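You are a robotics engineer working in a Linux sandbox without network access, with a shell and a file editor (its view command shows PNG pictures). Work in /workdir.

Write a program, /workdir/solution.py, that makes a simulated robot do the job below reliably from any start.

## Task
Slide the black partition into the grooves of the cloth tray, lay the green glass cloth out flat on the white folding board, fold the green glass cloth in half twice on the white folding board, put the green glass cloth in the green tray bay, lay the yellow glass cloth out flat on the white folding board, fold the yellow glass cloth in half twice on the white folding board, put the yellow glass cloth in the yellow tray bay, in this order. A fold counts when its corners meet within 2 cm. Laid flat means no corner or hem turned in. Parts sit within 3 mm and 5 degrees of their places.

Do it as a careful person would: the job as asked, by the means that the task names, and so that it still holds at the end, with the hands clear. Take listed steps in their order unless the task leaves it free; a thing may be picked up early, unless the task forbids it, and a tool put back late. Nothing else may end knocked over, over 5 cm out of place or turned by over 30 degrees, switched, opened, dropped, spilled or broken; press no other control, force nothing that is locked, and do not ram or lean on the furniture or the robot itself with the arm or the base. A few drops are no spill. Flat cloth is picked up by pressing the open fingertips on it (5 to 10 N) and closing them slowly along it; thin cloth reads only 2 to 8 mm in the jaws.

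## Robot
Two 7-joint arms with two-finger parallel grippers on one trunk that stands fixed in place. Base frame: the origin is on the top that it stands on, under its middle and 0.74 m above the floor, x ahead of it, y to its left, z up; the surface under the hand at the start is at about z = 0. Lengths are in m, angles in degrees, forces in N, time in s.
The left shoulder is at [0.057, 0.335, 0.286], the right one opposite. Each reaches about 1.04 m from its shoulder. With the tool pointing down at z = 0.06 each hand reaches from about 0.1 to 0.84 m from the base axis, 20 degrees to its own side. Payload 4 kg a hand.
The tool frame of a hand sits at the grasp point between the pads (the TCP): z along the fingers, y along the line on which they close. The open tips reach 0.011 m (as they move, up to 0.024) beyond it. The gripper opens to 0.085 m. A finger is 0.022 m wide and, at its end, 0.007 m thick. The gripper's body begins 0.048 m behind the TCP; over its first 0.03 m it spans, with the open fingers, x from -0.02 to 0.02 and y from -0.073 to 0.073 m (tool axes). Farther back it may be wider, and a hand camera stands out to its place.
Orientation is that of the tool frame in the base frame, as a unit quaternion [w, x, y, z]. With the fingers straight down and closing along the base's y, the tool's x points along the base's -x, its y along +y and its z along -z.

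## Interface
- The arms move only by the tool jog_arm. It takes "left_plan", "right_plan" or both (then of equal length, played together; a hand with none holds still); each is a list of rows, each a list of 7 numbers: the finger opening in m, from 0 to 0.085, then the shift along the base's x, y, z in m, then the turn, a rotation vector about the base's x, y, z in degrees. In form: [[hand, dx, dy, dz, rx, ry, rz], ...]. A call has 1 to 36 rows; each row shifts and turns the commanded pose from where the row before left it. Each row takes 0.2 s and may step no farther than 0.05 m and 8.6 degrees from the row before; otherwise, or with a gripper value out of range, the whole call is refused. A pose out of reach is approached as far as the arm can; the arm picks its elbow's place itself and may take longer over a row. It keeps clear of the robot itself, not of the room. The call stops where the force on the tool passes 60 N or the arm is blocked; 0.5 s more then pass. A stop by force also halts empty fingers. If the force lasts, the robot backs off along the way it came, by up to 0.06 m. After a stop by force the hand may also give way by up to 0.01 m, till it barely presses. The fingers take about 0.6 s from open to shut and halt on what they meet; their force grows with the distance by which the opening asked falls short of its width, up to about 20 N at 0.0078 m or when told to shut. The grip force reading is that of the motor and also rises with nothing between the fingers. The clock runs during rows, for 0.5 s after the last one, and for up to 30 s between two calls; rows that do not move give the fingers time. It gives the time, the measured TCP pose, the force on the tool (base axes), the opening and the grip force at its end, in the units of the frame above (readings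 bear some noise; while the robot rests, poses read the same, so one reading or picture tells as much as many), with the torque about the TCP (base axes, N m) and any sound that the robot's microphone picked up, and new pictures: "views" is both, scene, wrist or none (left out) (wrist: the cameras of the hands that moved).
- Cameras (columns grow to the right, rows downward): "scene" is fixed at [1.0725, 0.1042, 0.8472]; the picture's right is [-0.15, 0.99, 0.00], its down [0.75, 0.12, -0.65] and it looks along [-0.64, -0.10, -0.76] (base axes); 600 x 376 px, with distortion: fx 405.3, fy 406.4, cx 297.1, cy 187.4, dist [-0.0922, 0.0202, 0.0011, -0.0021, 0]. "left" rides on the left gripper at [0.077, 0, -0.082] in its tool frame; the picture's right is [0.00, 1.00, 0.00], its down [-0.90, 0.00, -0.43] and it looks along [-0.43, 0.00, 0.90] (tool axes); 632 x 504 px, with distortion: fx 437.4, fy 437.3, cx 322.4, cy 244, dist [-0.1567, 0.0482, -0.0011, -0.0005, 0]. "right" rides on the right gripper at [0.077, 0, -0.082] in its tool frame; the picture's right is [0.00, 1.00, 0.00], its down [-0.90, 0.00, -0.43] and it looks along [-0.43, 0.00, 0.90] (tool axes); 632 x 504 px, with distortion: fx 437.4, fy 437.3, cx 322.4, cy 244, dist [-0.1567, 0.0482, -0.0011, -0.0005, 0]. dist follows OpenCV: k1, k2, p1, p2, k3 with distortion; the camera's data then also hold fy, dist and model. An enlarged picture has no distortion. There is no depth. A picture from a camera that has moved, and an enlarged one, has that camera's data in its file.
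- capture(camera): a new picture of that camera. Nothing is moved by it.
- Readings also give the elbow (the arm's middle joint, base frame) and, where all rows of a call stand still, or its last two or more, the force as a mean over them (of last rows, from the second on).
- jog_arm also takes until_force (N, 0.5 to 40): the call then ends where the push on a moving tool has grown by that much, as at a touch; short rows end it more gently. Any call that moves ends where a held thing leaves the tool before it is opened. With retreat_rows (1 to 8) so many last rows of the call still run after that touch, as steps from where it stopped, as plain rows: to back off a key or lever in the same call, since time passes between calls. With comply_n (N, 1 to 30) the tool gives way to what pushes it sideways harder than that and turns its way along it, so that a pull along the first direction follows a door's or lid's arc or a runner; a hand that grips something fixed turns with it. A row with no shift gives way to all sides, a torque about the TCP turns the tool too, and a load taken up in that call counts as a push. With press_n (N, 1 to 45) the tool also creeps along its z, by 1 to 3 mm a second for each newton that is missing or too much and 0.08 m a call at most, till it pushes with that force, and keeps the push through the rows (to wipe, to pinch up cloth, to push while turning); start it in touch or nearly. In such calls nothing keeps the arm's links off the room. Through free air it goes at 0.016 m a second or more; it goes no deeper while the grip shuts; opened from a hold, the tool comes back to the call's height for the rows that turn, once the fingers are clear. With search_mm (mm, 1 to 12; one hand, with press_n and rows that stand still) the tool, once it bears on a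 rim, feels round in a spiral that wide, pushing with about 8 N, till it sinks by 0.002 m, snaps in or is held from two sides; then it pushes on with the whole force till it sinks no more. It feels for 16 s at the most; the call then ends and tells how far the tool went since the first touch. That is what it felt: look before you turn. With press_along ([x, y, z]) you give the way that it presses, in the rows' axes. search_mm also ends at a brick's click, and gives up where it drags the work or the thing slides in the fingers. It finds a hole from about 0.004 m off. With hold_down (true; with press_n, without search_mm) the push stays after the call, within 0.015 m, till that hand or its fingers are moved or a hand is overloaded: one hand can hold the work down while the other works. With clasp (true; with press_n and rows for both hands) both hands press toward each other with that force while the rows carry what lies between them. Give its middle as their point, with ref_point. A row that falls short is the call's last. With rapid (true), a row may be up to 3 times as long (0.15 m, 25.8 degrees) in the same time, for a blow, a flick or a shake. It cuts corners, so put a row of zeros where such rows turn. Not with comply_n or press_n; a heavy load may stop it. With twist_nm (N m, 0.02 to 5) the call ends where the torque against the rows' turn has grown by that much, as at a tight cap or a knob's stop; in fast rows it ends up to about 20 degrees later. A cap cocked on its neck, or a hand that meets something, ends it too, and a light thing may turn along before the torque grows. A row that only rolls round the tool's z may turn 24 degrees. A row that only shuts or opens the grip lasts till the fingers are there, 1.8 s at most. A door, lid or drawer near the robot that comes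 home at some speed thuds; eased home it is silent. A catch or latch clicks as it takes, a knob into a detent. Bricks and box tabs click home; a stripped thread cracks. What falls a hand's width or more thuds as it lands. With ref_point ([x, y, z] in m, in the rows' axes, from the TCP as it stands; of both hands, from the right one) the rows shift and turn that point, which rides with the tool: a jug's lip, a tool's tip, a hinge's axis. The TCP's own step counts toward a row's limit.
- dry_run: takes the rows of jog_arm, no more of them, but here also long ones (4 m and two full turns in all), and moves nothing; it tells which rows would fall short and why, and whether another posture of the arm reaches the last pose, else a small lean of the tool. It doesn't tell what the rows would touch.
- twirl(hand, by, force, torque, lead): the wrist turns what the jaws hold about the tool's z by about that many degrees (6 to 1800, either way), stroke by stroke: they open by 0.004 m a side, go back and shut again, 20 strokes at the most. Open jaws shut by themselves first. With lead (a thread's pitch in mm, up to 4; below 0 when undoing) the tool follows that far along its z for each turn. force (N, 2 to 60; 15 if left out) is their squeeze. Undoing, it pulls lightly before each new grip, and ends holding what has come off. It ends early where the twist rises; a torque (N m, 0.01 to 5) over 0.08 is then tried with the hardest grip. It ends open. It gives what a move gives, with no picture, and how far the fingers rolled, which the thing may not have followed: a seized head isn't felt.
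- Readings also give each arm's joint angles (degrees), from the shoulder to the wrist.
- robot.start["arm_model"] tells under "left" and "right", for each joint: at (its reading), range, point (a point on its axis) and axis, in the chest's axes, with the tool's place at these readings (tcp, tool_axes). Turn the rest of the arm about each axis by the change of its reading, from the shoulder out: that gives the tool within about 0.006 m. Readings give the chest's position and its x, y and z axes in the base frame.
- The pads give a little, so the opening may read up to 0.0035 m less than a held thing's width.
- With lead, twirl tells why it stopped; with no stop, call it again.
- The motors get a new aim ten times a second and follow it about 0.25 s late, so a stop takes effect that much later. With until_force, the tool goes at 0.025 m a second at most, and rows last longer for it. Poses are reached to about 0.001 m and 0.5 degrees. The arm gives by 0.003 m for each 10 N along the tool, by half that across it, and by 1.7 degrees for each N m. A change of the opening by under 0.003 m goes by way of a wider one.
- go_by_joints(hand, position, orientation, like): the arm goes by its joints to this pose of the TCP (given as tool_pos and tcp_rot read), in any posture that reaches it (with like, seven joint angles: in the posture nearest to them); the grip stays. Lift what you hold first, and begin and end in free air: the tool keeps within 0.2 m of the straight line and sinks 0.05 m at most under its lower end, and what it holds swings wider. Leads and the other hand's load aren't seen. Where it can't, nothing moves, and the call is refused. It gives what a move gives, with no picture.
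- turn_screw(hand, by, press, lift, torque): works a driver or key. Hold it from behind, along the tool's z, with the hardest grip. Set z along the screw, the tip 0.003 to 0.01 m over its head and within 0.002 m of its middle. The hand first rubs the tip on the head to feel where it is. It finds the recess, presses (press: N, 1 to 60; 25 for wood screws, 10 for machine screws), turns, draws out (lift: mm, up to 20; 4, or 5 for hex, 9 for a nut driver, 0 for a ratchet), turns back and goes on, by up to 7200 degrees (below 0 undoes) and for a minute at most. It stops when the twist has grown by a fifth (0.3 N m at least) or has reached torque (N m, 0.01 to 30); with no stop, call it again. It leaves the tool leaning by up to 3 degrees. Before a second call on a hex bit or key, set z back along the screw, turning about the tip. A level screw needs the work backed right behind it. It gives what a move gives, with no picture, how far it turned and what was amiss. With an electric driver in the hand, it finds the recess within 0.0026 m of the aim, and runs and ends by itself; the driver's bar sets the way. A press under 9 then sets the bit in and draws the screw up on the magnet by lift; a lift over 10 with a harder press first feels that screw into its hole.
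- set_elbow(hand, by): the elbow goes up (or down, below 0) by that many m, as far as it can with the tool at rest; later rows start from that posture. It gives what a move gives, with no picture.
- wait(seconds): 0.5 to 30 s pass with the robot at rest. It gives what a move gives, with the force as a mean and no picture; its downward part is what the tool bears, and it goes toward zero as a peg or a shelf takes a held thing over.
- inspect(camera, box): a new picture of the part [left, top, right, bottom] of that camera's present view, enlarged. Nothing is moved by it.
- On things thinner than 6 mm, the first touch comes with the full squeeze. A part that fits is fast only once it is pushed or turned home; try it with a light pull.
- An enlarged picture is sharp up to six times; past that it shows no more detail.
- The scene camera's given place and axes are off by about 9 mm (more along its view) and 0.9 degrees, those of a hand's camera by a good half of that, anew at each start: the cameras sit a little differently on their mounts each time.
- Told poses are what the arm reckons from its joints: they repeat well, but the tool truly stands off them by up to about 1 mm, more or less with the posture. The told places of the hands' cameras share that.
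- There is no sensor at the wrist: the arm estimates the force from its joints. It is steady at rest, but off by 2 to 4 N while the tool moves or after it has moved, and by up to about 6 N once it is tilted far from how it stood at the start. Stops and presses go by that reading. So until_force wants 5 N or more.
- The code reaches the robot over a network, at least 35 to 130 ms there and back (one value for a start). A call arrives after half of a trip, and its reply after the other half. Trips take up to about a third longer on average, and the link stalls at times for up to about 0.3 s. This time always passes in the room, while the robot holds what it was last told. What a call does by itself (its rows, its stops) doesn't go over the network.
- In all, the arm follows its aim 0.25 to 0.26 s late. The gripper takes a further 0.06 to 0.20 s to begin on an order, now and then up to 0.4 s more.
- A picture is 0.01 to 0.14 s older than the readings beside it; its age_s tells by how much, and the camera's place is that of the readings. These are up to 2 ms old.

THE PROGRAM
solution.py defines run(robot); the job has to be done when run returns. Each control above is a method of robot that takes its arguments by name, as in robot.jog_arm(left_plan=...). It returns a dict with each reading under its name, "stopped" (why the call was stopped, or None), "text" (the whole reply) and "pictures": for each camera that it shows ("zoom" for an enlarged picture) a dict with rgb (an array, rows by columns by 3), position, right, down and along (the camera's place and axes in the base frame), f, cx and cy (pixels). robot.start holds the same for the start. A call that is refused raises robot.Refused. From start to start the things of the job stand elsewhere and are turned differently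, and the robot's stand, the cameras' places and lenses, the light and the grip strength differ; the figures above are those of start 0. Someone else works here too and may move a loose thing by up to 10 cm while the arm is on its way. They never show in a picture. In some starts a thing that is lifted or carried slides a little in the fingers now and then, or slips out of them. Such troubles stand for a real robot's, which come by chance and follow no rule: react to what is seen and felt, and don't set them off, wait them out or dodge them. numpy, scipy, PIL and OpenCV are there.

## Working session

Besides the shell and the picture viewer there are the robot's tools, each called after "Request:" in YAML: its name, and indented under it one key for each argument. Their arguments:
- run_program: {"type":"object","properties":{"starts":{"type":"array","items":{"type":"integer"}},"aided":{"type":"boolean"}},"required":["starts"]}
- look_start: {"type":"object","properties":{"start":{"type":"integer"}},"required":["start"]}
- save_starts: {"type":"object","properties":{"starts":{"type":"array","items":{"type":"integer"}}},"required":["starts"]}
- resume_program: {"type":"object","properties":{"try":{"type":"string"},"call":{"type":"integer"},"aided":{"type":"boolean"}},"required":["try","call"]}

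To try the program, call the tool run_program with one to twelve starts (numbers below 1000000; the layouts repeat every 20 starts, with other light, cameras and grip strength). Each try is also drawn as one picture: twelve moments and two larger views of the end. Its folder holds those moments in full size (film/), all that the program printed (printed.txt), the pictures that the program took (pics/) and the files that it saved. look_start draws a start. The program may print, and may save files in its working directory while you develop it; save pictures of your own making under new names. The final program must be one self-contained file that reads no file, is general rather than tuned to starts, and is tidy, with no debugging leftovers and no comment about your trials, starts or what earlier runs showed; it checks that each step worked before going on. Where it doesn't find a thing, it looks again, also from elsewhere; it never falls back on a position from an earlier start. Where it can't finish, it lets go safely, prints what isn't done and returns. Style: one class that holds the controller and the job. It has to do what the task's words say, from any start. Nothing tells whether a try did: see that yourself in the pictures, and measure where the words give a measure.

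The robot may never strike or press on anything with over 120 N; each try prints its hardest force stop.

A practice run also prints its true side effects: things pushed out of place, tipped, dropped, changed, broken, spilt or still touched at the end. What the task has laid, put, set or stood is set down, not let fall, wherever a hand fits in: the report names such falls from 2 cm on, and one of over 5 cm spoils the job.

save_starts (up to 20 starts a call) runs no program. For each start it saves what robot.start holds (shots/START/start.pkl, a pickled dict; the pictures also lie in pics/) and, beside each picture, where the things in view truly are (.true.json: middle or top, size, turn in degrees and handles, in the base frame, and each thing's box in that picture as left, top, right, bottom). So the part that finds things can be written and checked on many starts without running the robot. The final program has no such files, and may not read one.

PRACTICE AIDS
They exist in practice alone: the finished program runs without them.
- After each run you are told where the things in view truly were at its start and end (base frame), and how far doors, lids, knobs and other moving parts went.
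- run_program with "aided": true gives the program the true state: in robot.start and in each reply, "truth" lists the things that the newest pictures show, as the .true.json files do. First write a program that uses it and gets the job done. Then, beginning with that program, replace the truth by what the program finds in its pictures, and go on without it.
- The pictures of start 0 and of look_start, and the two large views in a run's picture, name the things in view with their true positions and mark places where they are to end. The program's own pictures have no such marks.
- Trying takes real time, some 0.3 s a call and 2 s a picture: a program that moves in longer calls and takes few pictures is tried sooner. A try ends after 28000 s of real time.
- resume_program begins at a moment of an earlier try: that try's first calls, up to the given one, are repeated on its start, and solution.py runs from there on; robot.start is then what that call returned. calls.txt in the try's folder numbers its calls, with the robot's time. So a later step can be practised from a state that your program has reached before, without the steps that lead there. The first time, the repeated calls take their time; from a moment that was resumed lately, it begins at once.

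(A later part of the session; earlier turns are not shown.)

```bash
cd /workdir/dev; cat hooks.py e28.py build.sh rb.sh resume_state.py; cat r8.py
```

```text
import time, pickle, traceback
np.set_printoptions(precision=4, suppress=True, linewidth=220)
class Cap(BaseException): pass
class Dev(ClothJob):
    cap = 400; colour = 'green'
    def __init__(s, robot):
        outer = s
        class R:
            def __getattr__(_, n):
                v = getattr(robot, n)
                if not callable(v) or n == 'Refused': return v
                def call(**kw):
                    r = v(**kw)
                    if r.get('truth'): outer.truth = r['truth']; outer.known.update({t['name']: t for t in r['truth']})
                    if n in ('go_by_joints', 'set_elbow'): outer.log('STRAIGHTEN', n[:3], kw['hand'][0]); outer.log('joints', np.int32(outer.now[kw['hand'] + '_joint angles']), '->', np.int32(r[kw['hand'] + '_joint angles']), r['clock'])
                    return r
                return call
        s.known = {t['name']: t for t in robot.start.get('truth') or []}
        super().__init__(R()); s.t0 = time.time(); s.f = open('log.txt', 'w'); s.npic = 0; s.truth = robot.start.get('truth')
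    def log(s, *a): print('[%.0f t=%.1f]' % (time.time() - s.t0, s.now['clock']), *a, file=s.f, flush=True)
    def say(s, *a): s.log('SAY', *a)
    def jog(s, plans, **kw):
        if s.now['clock'] > s.cap and not any(s.load.values()): raise Cap()
        ok = super().jog(plans, **kw)
        extra = [l for l in s.now['text'].split('\n') if not l.startswith(('left_', 'right_', 'clock', 'chest', 'left joints', 'right joints', 'stops so far'))]
        if extra: s.log('NOTE', extra)
        s.log('  jog', len(next(iter(plans.values()))), {k: v for k, v in kw.items()}, *[(h[0], np.round(s.where(h), 3).tolist(), 'F', s.now[h + '_ft_force'], 'o', s.now[h + '_opening'], 'T', s.now[h + '_torque'], 'j', np.int32(s.now[h + '_joint angles']).tolist(), 'el', np.round(s.now[h + '_elbow'], 2).tolist()) for h in plans])
        return ok
    def keep(s, pic):
        s.npic += 1; s.log('  pic', s.npic, pic['camera'])
        pickle.dump(dict(pic, rgb=cv2.imencode('.png', pic['rgb'])[1], truth=s.truth, poses={h: s.where(h) for h in HANDS}, grip=dict(s.grip), clock=s.now['clock'], board=s.board, tray=s.tray, stand=s.stand), open('p%03d.pkl' % s.npic, 'wb'))
        return pic
    def picture(s, camera): return s.keep(super().picture(camera))
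    def close_up(s, frame, size): return s.keep(super().close_up(frame, size))
    def thing(s, name): return next((x for n, x in s.known.items() if n.startswith(name)), {})
    def cloth(s, colour): return np.array(s.thing(colour + ' glass').get('own_corners', np.zeros((4, 3))))
    def index(s):
        G = np.array([[0.607, -0.248, 0.311], [0.609, -0.178, 0.338], [0.601, -0.212, 0.342], [0.593, -0.241, 0.347], [0.584, -0.223, 0.319], [0.482, -0.175, 0.215], [0.576, -0.194, 0.321], [0.607, -0.227, 0.359], [0.581, -0.248, 0.372], [0.536, -0.244, 0.285], [0.563, -0.243, 0.297], [0.604, -0.205, 0.33], [0.614, -0.227, 0.35], [0.617, -0.251, 0.359], [0.588, -0.19, 0.328], [0.563, -0.236, 0.372], [0.497, -0.204, 0.239], [0.48, -0.259, 0.272], [0.604, -0.222, 0.323], [0.546, -0.236, 0.279]])
        return int(np.argmin(np.linalg.norm(G[:, :2] - s.thing('green glass')['centre'][:2], axis=1)))
    def tag(s, name): s.log('TAG', name, s.npic)
    def note(s, name): s.close_up(s.board, (0.6, 0.7)); s.tag(name)
    def fit(s, model, guess, spread, spans):
        x, share = ClothJob.fit(model, guess, spread, spans); s.log('fit', x, round(share, 2)); return x, share
    def calibrate(s):
        ok = super().calibrate()
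        if s.known and s.board is not None: s.say('calib', ok, 'board', np.round((s.board[:2] - s.thing('white')['top'][:2]) * 1000, 1), 'tray', np.round((s.tray[:2] - s.thing('cloth tray')['centre'][:2]) * 1000, 1), 'edge', s.edge and round(s.edge, 3), 'overseen', s.overseen)
        return ok
    def find_partition(s):
        p = super().find_partition(); s.say('plate', p.frame, 'standing' if p.standing else 'tilt %.0f' % p.tilt, round(p.share, 2), s.thing('partition').get('centre')); return p
    def fit_partition(s):
        ok = super().fit_partition(); s.say('partition', ok, s.thing('partition').get('centre')); return ok
    def slide_in(s, shift):
        ok = super().slide_in(shift); s.say('slid', ok, s.now['left_opening']); return ok
    def sight(s, pic, colour, centre):
        s.tag('look'); s.last_seen = seen = super().sight(pic, colour, centre); return seen
    def agreement(s, hand, place, seen):
        a = super().agreement(hand, place, seen); s.log('agreement', hand, round(a, 2)); s.tag('hover')
        if a < 0.6: s.say('low agreement', round(a, 2))
        return a
    def pinch(s, spots, seen, *a):
        ok = super().pinch(spots, seen, *a); s.say('pinch' if ok else 'MISS', *['%s%.1f' % (h[0], 1000 * s.now[h + '_opening']) for h in spots]); return ok
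    def mismatch(s, hand, *a):
        r = super().mismatch(hand, *a); s.tag('ridge'); s.say('mis', hand[0], np.round(r * 1000, 1)); return r
    def square_up(s, seen):
        s.colour = seen.colour; s.probe('flat'); t = s.points(seen); s.say('diag %.1f' % (1000 * (np.linalg.norm(t[1] - t[3]) - np.linalg.norm(t[0] - t[2])))); return super().square_up(seen)
    def fold_once(s, seen): s.probe('square'); return super().fold_once(seen)
    def fold_twice(s, seen): s.probe('strip'); s.gaps('fold1', seen); return super().fold_twice(seen)
    def lift_ridge(s, seen, line, *a):
        s.say('line', np.round(1000 * s.within(s.board, line), 1), round(line[2] - s.board[2], 1)); ok = super().lift_ridge(seen, line, *a); s.probe('ridge'); return ok
    def lay_doubled(s, *a):
        s.doubling = True; ok = super().lay_doubled(*a); s.doubling = False; s.probe('released'); return ok
    doubling = False
    def draw_over_edge(s, *a):
        if s.doubling: s.probe('turned')
        return super().draw_over_edge(*a)
    def slip_off(s, hands): s.probe('laid', hands); return super().slip_off(hands)
    def follow_tray(s):
        if s.load['left'] and s.load['left'].cloth: s.probe('scooped', ['left'])
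        return super().follow_tray()
    def is_on_wall(s, colour):
        r = super().is_on_wall(colour); s.tag('hung'); s.probe('bay'); s.gaps('bay'); s.say('on wall', r); return r
    def closely(s, seen, corner):
        t = s.square(seen)[0]; s.view('left', t[corner] + 0.03 * s.unit(t.mean(0) - t[corner]), 0.2, 180, 12); s.tag('close')
    def open_out(s, holder, seen, tail, least):
        s.say('tail d%.0f m%.2f a%.0f' % (1000 * np.linalg.norm(tail.tip - s.tips(holder)[:2]), tail.merit, tail.angle), (tail.lengths * 1000).astype(int)); return super().open_out(holder, seen, tail, least)
    def can_join(s, holder, spot):
        r = super().can_join(holder, spot); s.say('join' if r else 'NOJOIN', np.int32(1000 * s.within(s.board, spot.place))); return r
    def lay_with_neighbour(s, holder, seen, single):
        if single: s.say('apex?', [(int(1000 * np.linalg.norm(c.tip - s.tips(holder)[:2])), round(c.merit, 1)) for c in seen.corners if c.merit > 0.1])
        return super().lay_with_neighbour(holder, seen, single)
    def hem_odds(s, seen, a, b):
        r = super().hem_odds(seen, a, b)
        if r > 0.02: s.log('odds', np.int32(1000 * s.within(s.board, a.tip)), np.int32(1000 * s.within(s.board, b.tip)), round(r, 2))
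        return r
    def lay_by_corners(s, sense): s.say('lay', sense); return super().lay_by_corners(sense)
    def drag(s, seen, sense): s.say('drag', sense); return super().drag(seen, sense)
    def find_cloth(s, colour, *a):
        s.colour = colour; seen = super().find_cloth(colour, *a); t = s.thing(colour + ' glass'); out = ['%s %.2f/%s' % (colour[0], seen.cover, t.get('lies_open'))]
        if seen.cover > 0.8:
            tips, short, sides = s.square(seen); out += [np.round(sides * 1000).astype(int), np.round(short * 1000).astype(int), np.round(s.sharpness(seen), 1)]
            if t: out += ['in', [int(1000 * cv2.pointPolygonTest(seen.ring.astype(np.float32), tuple(map(float, q)), True)) for q in (min(s.cloth(colour)[:, :2], key=lambda q: np.linalg.norm(q - tip)) for tip in tips)]]
        s.say(*out); return seen
    def gaps(s, name, seen=None):
        c = s.cloth(s.colour); d = np.linalg.norm(c[:, None] - c[None], axis=2); ext = np.round(np.sort(cv2.minAreaRect(seen.ring.astype(np.float32))[1]) * 1000).astype(int) if seen else ''
        if name == 'fold1':
            k = 1 + int(np.argmin(d[0, 1:])); r = [i for i in range(1, 4) if i != k]
            pairs = [sorted(p, key=lambda i: c[i, 2]) for p in ((0, k), r)]
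            s.say(name, ext, [np.round((c[b] - c[a]) * 1000).astype(int).tolist() for a, b in pairs])
        else:
            c = c[np.argsort(c[:, 2])]; s.say(name, ext, 'max %.0f' % (d.max() * 1000), np.round((c - c.mean(0)) * 1000).astype(int).tolist())
    def turn_to_tray(s, seen): s.gaps('fold2', seen); s.probe('fold2'); s.closely(seen, 1); return super().turn_to_tray(seen)
    def slide_into_bay(s, seen): s.gaps('round', seen); s.probe('round'); return super().slide_into_bay(seen)
def guarded(s, body):
    try: body(s); s.say('END')
    except Cap: s.say('CAP')
    except Exception as e: s.say('ERROR', repr(e)); s.log(traceback.format_exc())
def probe(s, name, cams=(), size=(0.5, 0.5)):
    if not s.known: return
    s.close_up((*s.at(s.board, 0.03, 0.15 * (name == 'bay' or name == 'laid' and len(cams) == 1)), s.board[2]), size); s.tag('hung')
    for c in cams: s.picture(c); s.tag('hung')
    c = s.cloth(s.colour); loc = np.c_[s.within(s.board, c), c[:, 2]]
    s.say('P', name, ' '.join('%d:(%.0f %.0f %.0f)' % (k, *(1000 * q)) for k, q in enumerate(loc)), '|', *['%s(%.0f %.0f %.0f)o%.1f' % (h[0], *1000 * s.within(s.board, s.tips(h)), 1000 * s.tips(h)[2], 1000 * s.now[h + '_opening']) for h in HANDS if s.tips(h)[2] < 0.225])
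Dev.probe = probe
def run(robot):
    s = Dev(robot); s.cap = 800; guarded(s, lambda s: s.work())
#!/bin/bash
cd /workdir; cat dev/p[0-9]_*.py dev/hooks.py dev/$1.py > solution.py; python3 -m py_compile solution.py; date
#!/bin/bash
cd /workdir; cat dev/p[0-9]_*.py dev/hooks.py dev/resume_state.py dev/$1.py > solution.py; python3 -m py_compile solution.py; date
def resumed(robot, cls=None):
    robot.start.setdefault('arm_model', {'left': {'point': [[0.06, 0.33, -0.1283], [0.0574, 0.3347, 0.0], [0.1523, 0.3936, 0.1784], [0.2476, 0.4419, 0.3598], [0.401, 0.316, 0.2959], [0.4802, 0.2543, 0.2619], [0.4801, 0.2544, 0.0945]]}, 'right': {'point': [[0.06, -0.33, -0.1283], [0.0596, -0.3354, 0.0], [0.1301, -0.3476, 0.198], [0.1976, -0.3484, 0.3973], [0.3523, -0.2191, 0.3441], [0.4326, -0.1558, 0.3163], [0.4327, -0.1557, 0.1488]]}})
    robot.start['pictures'] = robot.capture(camera='scene')['pictures']
    s = (cls or Dev)(robot); s.mount = {h: np.array(v) for h, v in {'left': [0.003225861719089489, 0.0011895971689189853, 0.008824508130366823, -0.001500686749846192, -0.0009256982896733956, -0.0012087497397882201], 'scene': [-0.015053080471259375, -0.001553392639462759, -0.010317039166928199, -0.007805660352424945, 0.009803423103055226, -0.0005306022307257514], 'right': [-0.002841645102253734, -0.003659928651876768, 0.005964606124718655, -0.0052816149462752635, 0.0011593268000008742, 0.006564422585783302]}.items()}; s.board = np.array([0.48461785893763243, 0.10410171665192706, -0.0036154507160217854]); s.tray = np.array([0.46964684051294314, 0.41444477216541936, -0.11479032416253637])
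    s.stand = np.array([0.26933104918090467, 0.12951390078682162, -0.12915165422079827]); s.edge = 0.213; s.overseen = True; s.cap = 1e9; s.log('edge', s.edge)
    for h in HANDS:
        if s.grip[h] < 0.012: s.grip[h] = 0.0
    return s
class V(Dev):
    colour = 'yellow'; slacks = (0.0, 0.03)
def body(s):
    seen = s.fold_up('yellow', 0.02)
    s.closely(seen, 1)
    s.say('stored', s.store(seen))
def run(robot):
    s = resumed(robot, V); s.cap = 480; guarded(s, body)
```

```bash
cd /workdir/dev; cat p2_see.py; cat show.sh says.sh pl.py tags2.py pics_at.py; ls /workdir /workdir/tries | tail -40
```

```text
    # ---------------------------------------------------------------- pictures

    @staticmethod
    def axes(pic):
        return np.stack([pic["right"], pic["down"], pic["along"]], 1)

    @classmethod
    def remounted(cls, pic, error):
        """The picture with its told place and axes corrected by the error of the camera's mount."""
        u, _, v = np.linalg.svd(pic["told"][1])
        axes = u @ v @ Rotation.from_rotvec(error[3:]).as_matrix()
        return dict(pic, position=pic["told"][0] + u @ v @ error[:3], right=axes[:, 0], down=axes[:, 1], along=axes[:, 2])

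    def calibrated(self, pic, camera):
        pic = {"fy": pic["f"], "dist": np.zeros(5), **pic, "camera": camera, "told": (pic["position"], self.axes(pic)),
               "opening": self.now.get(camera + "_opening")}
        return self.remounted(pic, self.mount[camera])

    def picture(self, camera):
        return self.calibrated(self.robot.capture(camera=camera)["pictures"][camera], camera)

    def close_up(self, frame, size):
        """An enlarged picture, by the scene camera, of a level rectangle."""
        whole = self.calibrated(self.robot.start["pictures"]["scene"], "scene")
        pixels = np.clip(self.project(whole, self.rectangle(frame, size, 0.0)), 0, whole["rgb"].shape[1::-1])
        box = [int(v) for v in (*pixels.min(0), *pixels.max(0))]
        return self.calibrated(self.robot.inspect(camera="scene", box=box)["pictures"]["zoom"], "scene")

    def view_pose(self, hand, target, height, yaw, slant=15.0):
        """Where the hand has to be for its camera, at this height, to see the target slanting down."""
        camera = np.append(target[:2] - self.way(yaw) * height * np.tan(np.radians(slant)), height)
        upright = self.pose((0, 0, 0), yaw)
        return self.in_reach(hand, self.pose(camera - self.attitude(upright).apply(CAMERA), yaw))

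    def view(self, hand, target, height, yaw, slant=15.0):
        self.grip[hand] = OPEN
        self.travel({hand: self.view_pose(hand, target, height, yaw, slant)}, rest=2)
        return self.picture(hand)

    def survey(self):
        """Pictures of the table: by the scene camera, then by the hands' cameras from several places."""
        self.park()
        yield self.picture("scene")
        for hand, spots in (("left", ((0.47, 0.13), (0.46, 0.44), (0.33, 0.2))), ("right", ((0.5, -0.22), (0.33, -0.2)))):
            for spot in spots:
                yield self.view(hand, np.array(spot), 0.55, SIDE[hand] * 5, 17)

    def search(self, finder, name):
        for pic in self.survey():
            found = finder(pic)
            if found is not None:
                return found
        raise RuntimeError("the %s was not found" % name)

    @classmethod
    def project(cls, pic, points):
        local = (np.asarray(points, float) - pic["position"]) @ cls.axes(pic)
        x, y = np.moveaxis(local[..., :2] / np.maximum(local[..., 2:], 1e-6), -1, 0)
        k1, k2, p1, p2, k3 = pic["dist"]
        r2 = np.minimum(x * x + y * y, 2.0)
        gain = 1 + r2 * (k1 + r2 * (k2 + r2 * k3))
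        u = x * gain + 2 * p1 * x * y + p2 * (r2 + 2 * x * x)
        v = y * gain + p1 * (r2 + 2 * y * y) + 2 * p2 * x * y
        return np.stack([pic["cx"] + pic["f"] * u, pic["cy"] + pic["fy"] * v], -1).astype(np.float32)

    @staticmethod
    def unhidden(pic, pixels):
        """Which pixels lie in the picture and are not covered by the camera's own fingers."""
        u, v = pixels[..., 0], pixels[..., 1]
        rows, columns = pic["rgb"].shape[:2]
        inside = (u > 2) & (u < columns - 3) & (v > 2) & (v < rows - 3)
        if pic["camera"] == "scene":
            return inside
        beyond_tips = v < pic["cy"] + (0.12 if pic["opening"] > 0.08 else 0.03) * pic["f"]
        return inside & (beyond_tips | (np.abs(u - pic["cx"]) < (3.9 * pic["opening"] - 0.06) * pic["f"]))

    @classmethod
    def top_view(cls, pic, box, z, cell):
        """The picture as a map of the level z (rows along x, columns along y), and which cells it shows."""
        x, y = np.meshgrid(np.arange(box[0], box[1], cell), np.arange(box[2], box[3], cell), indexing="ij")
        pixels = cls.project(pic, np.stack([x, y, np.full_like(x, z)], -1))
        return cv2.remap(pic["rgb"], pixels, None, cv2.INTER_LINEAR).astype(np.float32), cls.unhidden(pic, pixels)

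    @staticmethod
    def coloured(image, colour):
        """Mask of the green or the yellow parts of an image."""
        red, green, blue = np.moveaxis(np.log(cv2.GaussianBlur(image, (0, 0), 0.8) + 8), -1, 0)
        tint = green - (red + blue) / 2
        if colour == "green":
            return (tint > 0.11) & (green > red + 0.07) & (green > blue - 0.03) & (green > 3.6)
        return (tint > 0.14) & (red > blue + 0.55) & (red > green - 0.03) & (red > 3.9)

    @classmethod
    def rectangles(cls, mask, box, cell, clean):
        """For each patch of a map: its frame (y along the longer side), length, width and how well it fills them."""
        mask = cv2.morphologyEx(mask.astype(np.uint8), cv2.MORPH_OPEN, np.ones((int(clean / cell) | 1,) * 2))
        for contour in cv2.findContours(mask, cv2.RETR_EXTERNAL, cv2.CHAIN_APPROX_SIMPLE)[0]:
            corners = cv2.boxPoints(cv2.minAreaRect(contour))[:, ::-1] * cell + [box[0], box[2]]
            short, long = sorted((corners[1] - corners[0], corners[2] - corners[1]), key=np.linalg.norm)
            length, width = np.linalg.norm(long), np.linalg.norm(short)
            frame = np.array([*corners.mean(0), cls.wrap(cls.heading(long) - 90, 180)])
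            yield frame, length, width, cv2.contourArea(contour) * cell ** 2 / max(length * width, 1e-9)

    def spot_board(self, pic):
        image, shown = self.top_view(pic, TABLE, BOARD[2], 0.004)
        white = image.min(2) * shown
        for share in (0.7, 0.8, 0.6):
            for frame, length, width, fill in self.rectangles(white > share * np.percentile(white, 96), TABLE, 0.004, 0.06):
                if 0.32 < width and length < 0.39 and fill > 0.85:
                    return np.array([*frame[:2], self.wrap(frame[2], 90)])
        return None

    def spot_tray(self, pic):
        """The tray's frame; its x points to the green bay."""
        image, shown = self.top_view(pic, TABLE, TRAY_FLOOR, 0.003)
        labels = [[frame for frame, length, width, fill in self.rectangles(self.coloured(image, c) & shown, TABLE, 0.003, 0.009)
                   if 0.1 < width and length < 0.19 and fill > 0.82] for c in ("green", "yellow")]
        for green in labels[0]:
            for yellow in labels[1]:
                apart = green[:2] - yellow[:2]
                if abs(np.linalg.norm(apart) - 2 * BAY_OFFSET) < 0.03:
                    return np.array([*(green[:2] + yellow[:2]) / 2, self.heading(apart)])
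        return None

    def dark_patches(self, pic, z):
        """Frames of the dark grey patches of the partition's size that the left hand reaches, the likeliest first."""
        image, shown = self.top_view(pic, TABLE, z, 0.002)
        red, green, blue = np.moveaxis(image + 1, -1, 0)
        table = shown & (blue > 1.2 * red)
        if not table.any():
            return []
        grey = shown & (blue / red < 0.89 * np.median((blue / red)[table])) & (blue > 0.6 * green)
        found = []
        for darkness in (0.55, 0.85):
            dark = cv2.morphologyEx(np.uint8(grey & (blue < darkness * np.median(blue[table]))), cv2.MORPH_CLOSE, np.ones((3, 3)))
            for frame, length, width, fill in self.rectangles(dark, TABLE, 0.002, 0.006):
                known = any(np.linalg.norm(frame[:2] - other[:2]) < 0.015 for _, other in found)
                if 0.16 < length < 0.27 and width < 0.11 and fill > 0.5 and frame[0] > 0.15 and frame[1] > -0.15 and not known:
                    found.append((abs(length - PARTITION[1]) + 0.3 * abs(width - PARTITION[2]) - 0.05 * fill, frame))
        return [frame for _, frame in sorted(found, key=lambda patch: patch[0])]

    # ---------------------------------------------------------------- fitting outlines

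    @staticmethod
    def contrast(pic, kind):
        """An image in which a thing of this kind is brighter than what surrounds it."""
        red, green, blue = np.moveaxis(pic["rgb"].astype(np.float32), -1, 0)
        return {"white": red, "label": green - np.minimum(red, blue), "black": -100 * np.log(blue + 30)}[kind]

    @classmethod
    def outer_edges(cls, pic, frame, size, kind):
        """The outline of a box on the table; each edge is (one end, other end, way out, kind of contrast)."""
        edges = []
        for k in range(4):
            out = np.append(cls.way(frame[2] + 90 * k), 0)
            top, foot = cls.rectangle(frame, size, size[2]), cls.rectangle(frame, size, 0.0)
            corners = foot if size[2] > 0.01 and (pic["position"] - top[k]) @ out > 0 else top
            edges.append((corners[k], corners[(k + 1) % 4], out, kind))
        return edges

    @classmethod
    def label_edges(cls, pic, tray, size=LABEL):
        return [edge for side in (1, -1) for edge in
                cls.outer_edges(pic, (*cls.at(tray, side * BAY_OFFSET, 0), tray[2]), (*size, TRAY_FLOOR), "label")]

    @classmethod
    def edge_rays(cls, pic, edge, span):
        """Rays (in the camera's axes) to where the picture shows this edge, at most span from where it should be."""
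        a, b, out, kind = edge
        spots = a + np.linspace(0.06, 0.94, 25)[:, None] * (b - a)
        offsets = np.arange(-span, span + 1e-9, 0.00025)
        pixels = cls.project(pic, spots[:, None] + offsets[:, None] * out)
        profile = cv2.remap(cls.contrast(pic, kind), pixels, None, cv2.INTER_LINEAR)
        slope = -4 * np.gradient(cv2.GaussianBlur(profile, (0, 0), 2.5, sigmaY=0.01), axis=1)
        shown = cls.unhidden(pic, pixels)
        peak, row = (slope * shown).argmax(1), np.arange(len(spots))
        k = np.clip(peak, 4, len(offsets) - 5)
        good = (k == peak) & (slope[row, k] > 5) & shown[row, k - 4] & shown[row, k + 4]
        before, top, after = (slope[row, k + d] for d in (-1, 0, 1))
        found = offsets[k] + 0.000125 * (before - after) / np.minimum(before - 2 * top + after, -1e-9)
        return ((spots + found[:, None] * out)[good] - pic["position"]) @ cls.axes(pic)

    @classmethod
    def fit(cls, model, guess, spread, spans):
        """Fits numbers so that the edges lie on the pictures; model(numbers) lists (picture, edges).

        Gives the numbers and the share of the expected edge points that agree with them."""
        numbers = guess = np.array(guess, float)

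        def misses(x):
            rows = []
            for (pic, edges), found in zip(model(x), rays):
                for (a, b, _, _), ray in zip(edges, found):
                    normal = cls.unit(np.cross(a - pic["position"], b - a))
                    rows.append(ray @ cls.axes(pic).T @ normal / 0.0004)
            return np.concatenate(rows + [2 * (x - guess) / spread])

        for span in spans:
            rays = [[cls.edge_rays(pic, edge, span) for edge in edges] for pic, edges in model(numbers)]
            result = least_squares(misses, numbers, x_scale=spread, loss="cauchy" if span < 0.01 else "soft_l1", max_nfev=25)
            numbers = result.x
        expected = sum(cls.unhidden(pic, cls.project(pic, a + np.linspace(0.06, 0.94, 25)[:, None] * (b - a))).sum()
                       for pic, edges in model(numbers) for a, b, _, _ in edges)
        return numbers, np.sum(np.abs(result.fun[:-len(guess)]) < 3) / max(expected, 20)

    def fit_tray(self, pic, guess):
        """The tray's frame, if the picture shows it near this guess."""
        frame, share = self.fit(lambda x: [(pic, self.label_edges(pic, x) + self.outer_edges(pic, x, TRAY, "white"))],
                                guess, np.array([0.05, 0.05, 10]), (0.012, 0.005, 0.002))
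        return frame if share > 0.35 else None

    def follow_tray(self):
        """Checks that the tray is where it was measured, and finds it anew if it is not."""
        def measure(near):
            return self.fit_tray(self.close_up(near, (0.5, 0.3)) if self.overseen else self.view("left", near, 0.4, 90, 13), near)

        if self.load["left"] and not self.overseen:
            return
        frame = measure(self.tray)
        if frame is None:
            guess = self.spot_tray(self.picture("scene"))
            if guess is None and any(self.load.values()):
                return
            guess = self.search(self.spot_tray, "cloth tray") if guess is None else guess
            frame = measure(guess)
            frame = guess if frame is None else frame
        if np.linalg.norm(frame[:2] - self.tray[:2]) > 0.004 or abs(frame[2] - self.tray[2]) > 1.5:
            self.tray = frame

    def table_edge(self, pic):
        """The board's x at which the table ends; None where the picture shows no end within reach."""
        xs = np.arange(BOARD[0] / 2 + 0.012, BOARD[0] / 2 + 0.12, 0.001)
        pixels = self.project(pic, [[self.at(self.board, x, y, 0.0) for x in xs] for y in np.linspace(-0.14, 0.14, 29)])
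        strip = np.log(cv2.remap(pic["rgb"], pixels, None, cv2.INTER_LINEAR) + 8.0)
        hue = np.ma.median(np.ma.array(strip[..., 2] - strip[..., 0], mask=~self.unhidden(pic, pixels)), axis=0)
        change = np.ma.filled(np.abs(hue[6:] - hue[:-6]), 0)
        return xs[change.argmax() + 3] if change.max() > 0.2 else None

    def calibrate(self):
        """Finds the board, the tray and the table's far edge, and from several views the errors of the camera mounts.

        Notes whether the scene camera oversees the board from the front, where the arms are not in its way."""
        board, tray = self.search(self.spot_board, "folding board"), self.search(self.spot_tray, "cloth tray")
        of_board = [self.view(hand, self.at(board, x, SIDE[hand] * y), height, SIDE[hand] * yaw) for hand in ("right", "left")
                    for x, y, height, yaw in ((-0.02, 0.1, 0.4, 90), (-0.04, -0.02, 0.36, 10), (-0.07, 0.16, 0.27, 10),
                                              (-0.12, 0.13, 0.26, 180), (-0.12, -0.05, 0.3, 180))]
        of_tray = [self.view("left", self.at(tray, x, y), height, yaw, 13)
                   for x, y, height, yaw in ((0.06, 0.04, 0.3, 180), (-0.04, -0.04, 0.3, 180), (0, 0.02, 0.4, 90))]

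        def by_hands(x):
            seen = [self.remounted(p, x[:6] if p["camera"] == "left" else x[6:12]) for p in of_board + of_tray]
            return ([(p, self.outer_edges(p, x[12:15], (*x[18:20], BOARD[2]), "white")) for p in seen[:len(of_board)]]
                    + [(p, self.label_edges(p, x[15:18], x[20:22])) for p in seen[len(of_board):]])

        def by_scene(x):
            p = self.remounted(overview, x)
            return [(p, self.outer_edges(p, self.board, BOARD, "white") + self.label_edges(p, self.tray)
                     + self.outer_edges(p, self.tray, TRAY, "white"))]

        guess = [*np.zeros(12), *self.refine(board, of_board, self.spot_board),
                 *self.refine(tray, of_tray, self.spot_tray), *BOARD[:2], *LABEL]
        spread = np.array(([0.004] * 3 + [0.008] * 3) * 2 + [0.05, 0.05, 10] * 2 + [0.003] * 4)
        x, share = self.fit(by_hands, guess, spread, (0.02, 0.01, 0.004, 0.002))
        if share < 0.75:
            return False
        self.mount["left"], self.mount["right"], self.board, self.tray = x[:6], x[6:12], x[12:15], x[15:18]
        ends = [x for x in (self.table_edge(self.remounted(p, self.mount[p["camera"]])) for p in of_board) if x is not None]
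        self.edge = np.median(ends) if len(ends) > 1 else None
        self.park()
        overview = self.close_up((*(self.board[:2] * 0.62 + self.tray[:2] * 0.38), self.board[2]), (0.46, 0.7))
        spotted = self.spot_board(self.remounted(overview, np.zeros(6)))
        shift = np.zeros(2) if spotted is None else self.board[:2] - spotted[:2]
        guess = np.append(np.append(shift, 0) @ overview["told"][1], np.zeros(3))
        self.mount["scene"], share = self.fit(by_scene, guess, np.full(6, 0.02), (0.012, 0.006, 0.003))
        self.overseen = share > 0.4 and overview["position"][0] > self.board[0]
        if share <= 0.4:
            self.mount["scene"] = guess
        return True

    @staticmethod
    def refine(frame, pictures, finder):
        """The middle one of the frames that these closer pictures give, if they give any."""
        return np.median([found for found in map(finder, pictures) if found is not None] or [frame], axis=0)

#!/bin/bash
cd /workdir/dev; date; R=$(ls /workdir/runs | tail -1); grep -E "SAY|NOTE|STRAI|Error|line " /workdir/runs/$R/log.txt | cut -c1-200; python3 tags2.py ${1:-6} ${2:-330} hung,look ${3:-0} 9999 $R
#!/bin/bash
# usage: says.sh runnum [t0 [t1]]
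for d in $(ls -d /workdir/runs/$1_start* | sort -V); do echo -n "== ${d##*start}: "; awk -v a=${2:-0} -v b=${3:-99999} '/ SAY | NOTE |STRAIGHTEN/{t=$2; sub(/t=/,"",t); sub(/\]/,"",t); if (t+0>=a && t+0<=b) {$1="";$2=int(t); print}}' $d/log.txt | grep -v "changed by as much" | sed 's/ SAY//; s/hand out of reach, approached as far as the arm can//; s/; the commanded pose is now the measured one//; s/  */ /g' | cut -c1-170 | tr '\n' ';'; echo; done
"""usage: pl.py run t0 t1 : compact jog lines"""
import sys,re
R='/workdir/runs/'+sys.argv[1]; a,b=float(sys.argv[2]),float(sys.argv[3])
for l in open(R+'/log.txt'):
    m=re.match(r'\[\d+ t=([\d.]+)\]\s+(.*)',l)
    if not m or not a<=float(m[1])<=b: continue
    t,s=m[1],m[2]
    if s.startswith('jog'):
        hs=re.findall(r"\('(\w)', \[(.*?)\], 'F', \[(.*?)\], 'o', ([\d.e-]+)",s)
        print(t,s.split('(')[0].replace("'",''),*['%s[%s] F%s o%.1f'%(h,' '.join('%.0f'%(float(v)*(1000 if i<3 else 1)) for i,v in enumerate(p.split(','))),F.split(',')[2],1000*float(o)) for h,p,F,o in hs])
    elif s.startswith(('SAY','NOTE')): print(t,s[:150])
"""usage: tags2.py cols width tags t0 t1 runs...   top views for 'look' with true corners (size = height), raw pictures for the rest"""
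from lib import *
J = job(); ims = []
cols, w, tags, t0, t1 = int(sys.argv[1]), int(sys.argv[2]), sys.argv[3].split(','), float(sys.argv[4]), float(sys.argv[5])
for R in sys.argv[6:]:
    R = '/workdir/runs/' + R
    for l in open(R + '/log.txt'):
        if ' TAG ' not in l: continue
        name, n = l.split()[-2:]
        t = float(l.split('t=')[1].split(']')[0])
        if name not in tags or not t0 <= t <= t1: continue
        p = loadpic(R + '/p%03d.pkl' % int(n))
        if name.startswith('look'):
            J.board, J.tray = p['board'], p['tray']
            c = p['board'][:2] if p['camera'] == 'scene' else p['position'][:2] + J.way(p['poses'][p['camera']][3]) * p['position'][2] * 0.33
            box = (c[0] - 0.2, c[0] + 0.2, c[1] - 0.25, c[1] + 0.25); im = bgr(J.top_view(p, box, 0.005, 0.001)[0])
            px = lambda q: (int((q[1] - box[2]) * 1000), int((q[0] - box[0]) * 1000))
            for t in p['truth'] or []:
                for k, q in enumerate(t.get('own_corners', [])):
                    cv2.circle(im, px(q), 5, (255, 0, 255), 2); cv2.putText(im, str(k), (px(q)[0] + 6, px(q)[1]), 0, 0.6, (255, 0, 255), 2)
        else:
            im = bgr(p['rgb'])
        cv2.putText(im, '%s:%s t%.0f' % (R.split('start')[1], n, p['clock']), (3, 22), 0, 0.7, (0, 0, 255), 2); ims.append(im)
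mont(ims, '/workdir/pics/m.png', cols, w)
"""usage: pics_at.py cols width run:tags:t0:t1 ..."""
from lib import *
ims=[]
for a in sys.argv[3:]:
    R,tags,t0,t1=a.split(':'); R='/workdir/runs/'+R.replace('_','_start')
    for l in open(R+'/log.txt'):
        if ' TAG ' not in l: continue
        name,n=l.split()[-2:]; t=float(l.split('t=')[1].split(']')[0])
        if name in tags.split(',') and float(t0)<=t<=float(t1):
            p=loadpic(R+'/p%03d.pkl'%int(n)); im=bgr(p['rgb'])
            cv2.putText(im,'%s:%s t%.0f'%(R.split('start')[1],n,p['clock']),(3,22),0,0.7,(0,0,255),2); ims.append(im)
mont(ims,'/workdir/pics/m.png',int(sys.argv[1]),int(sys.argv[2]))
/workdir:
__pycache__
dev
pics
runs
shots
solution.py
start0ls: cannot access '/workdir/tries': No such file or directory
```

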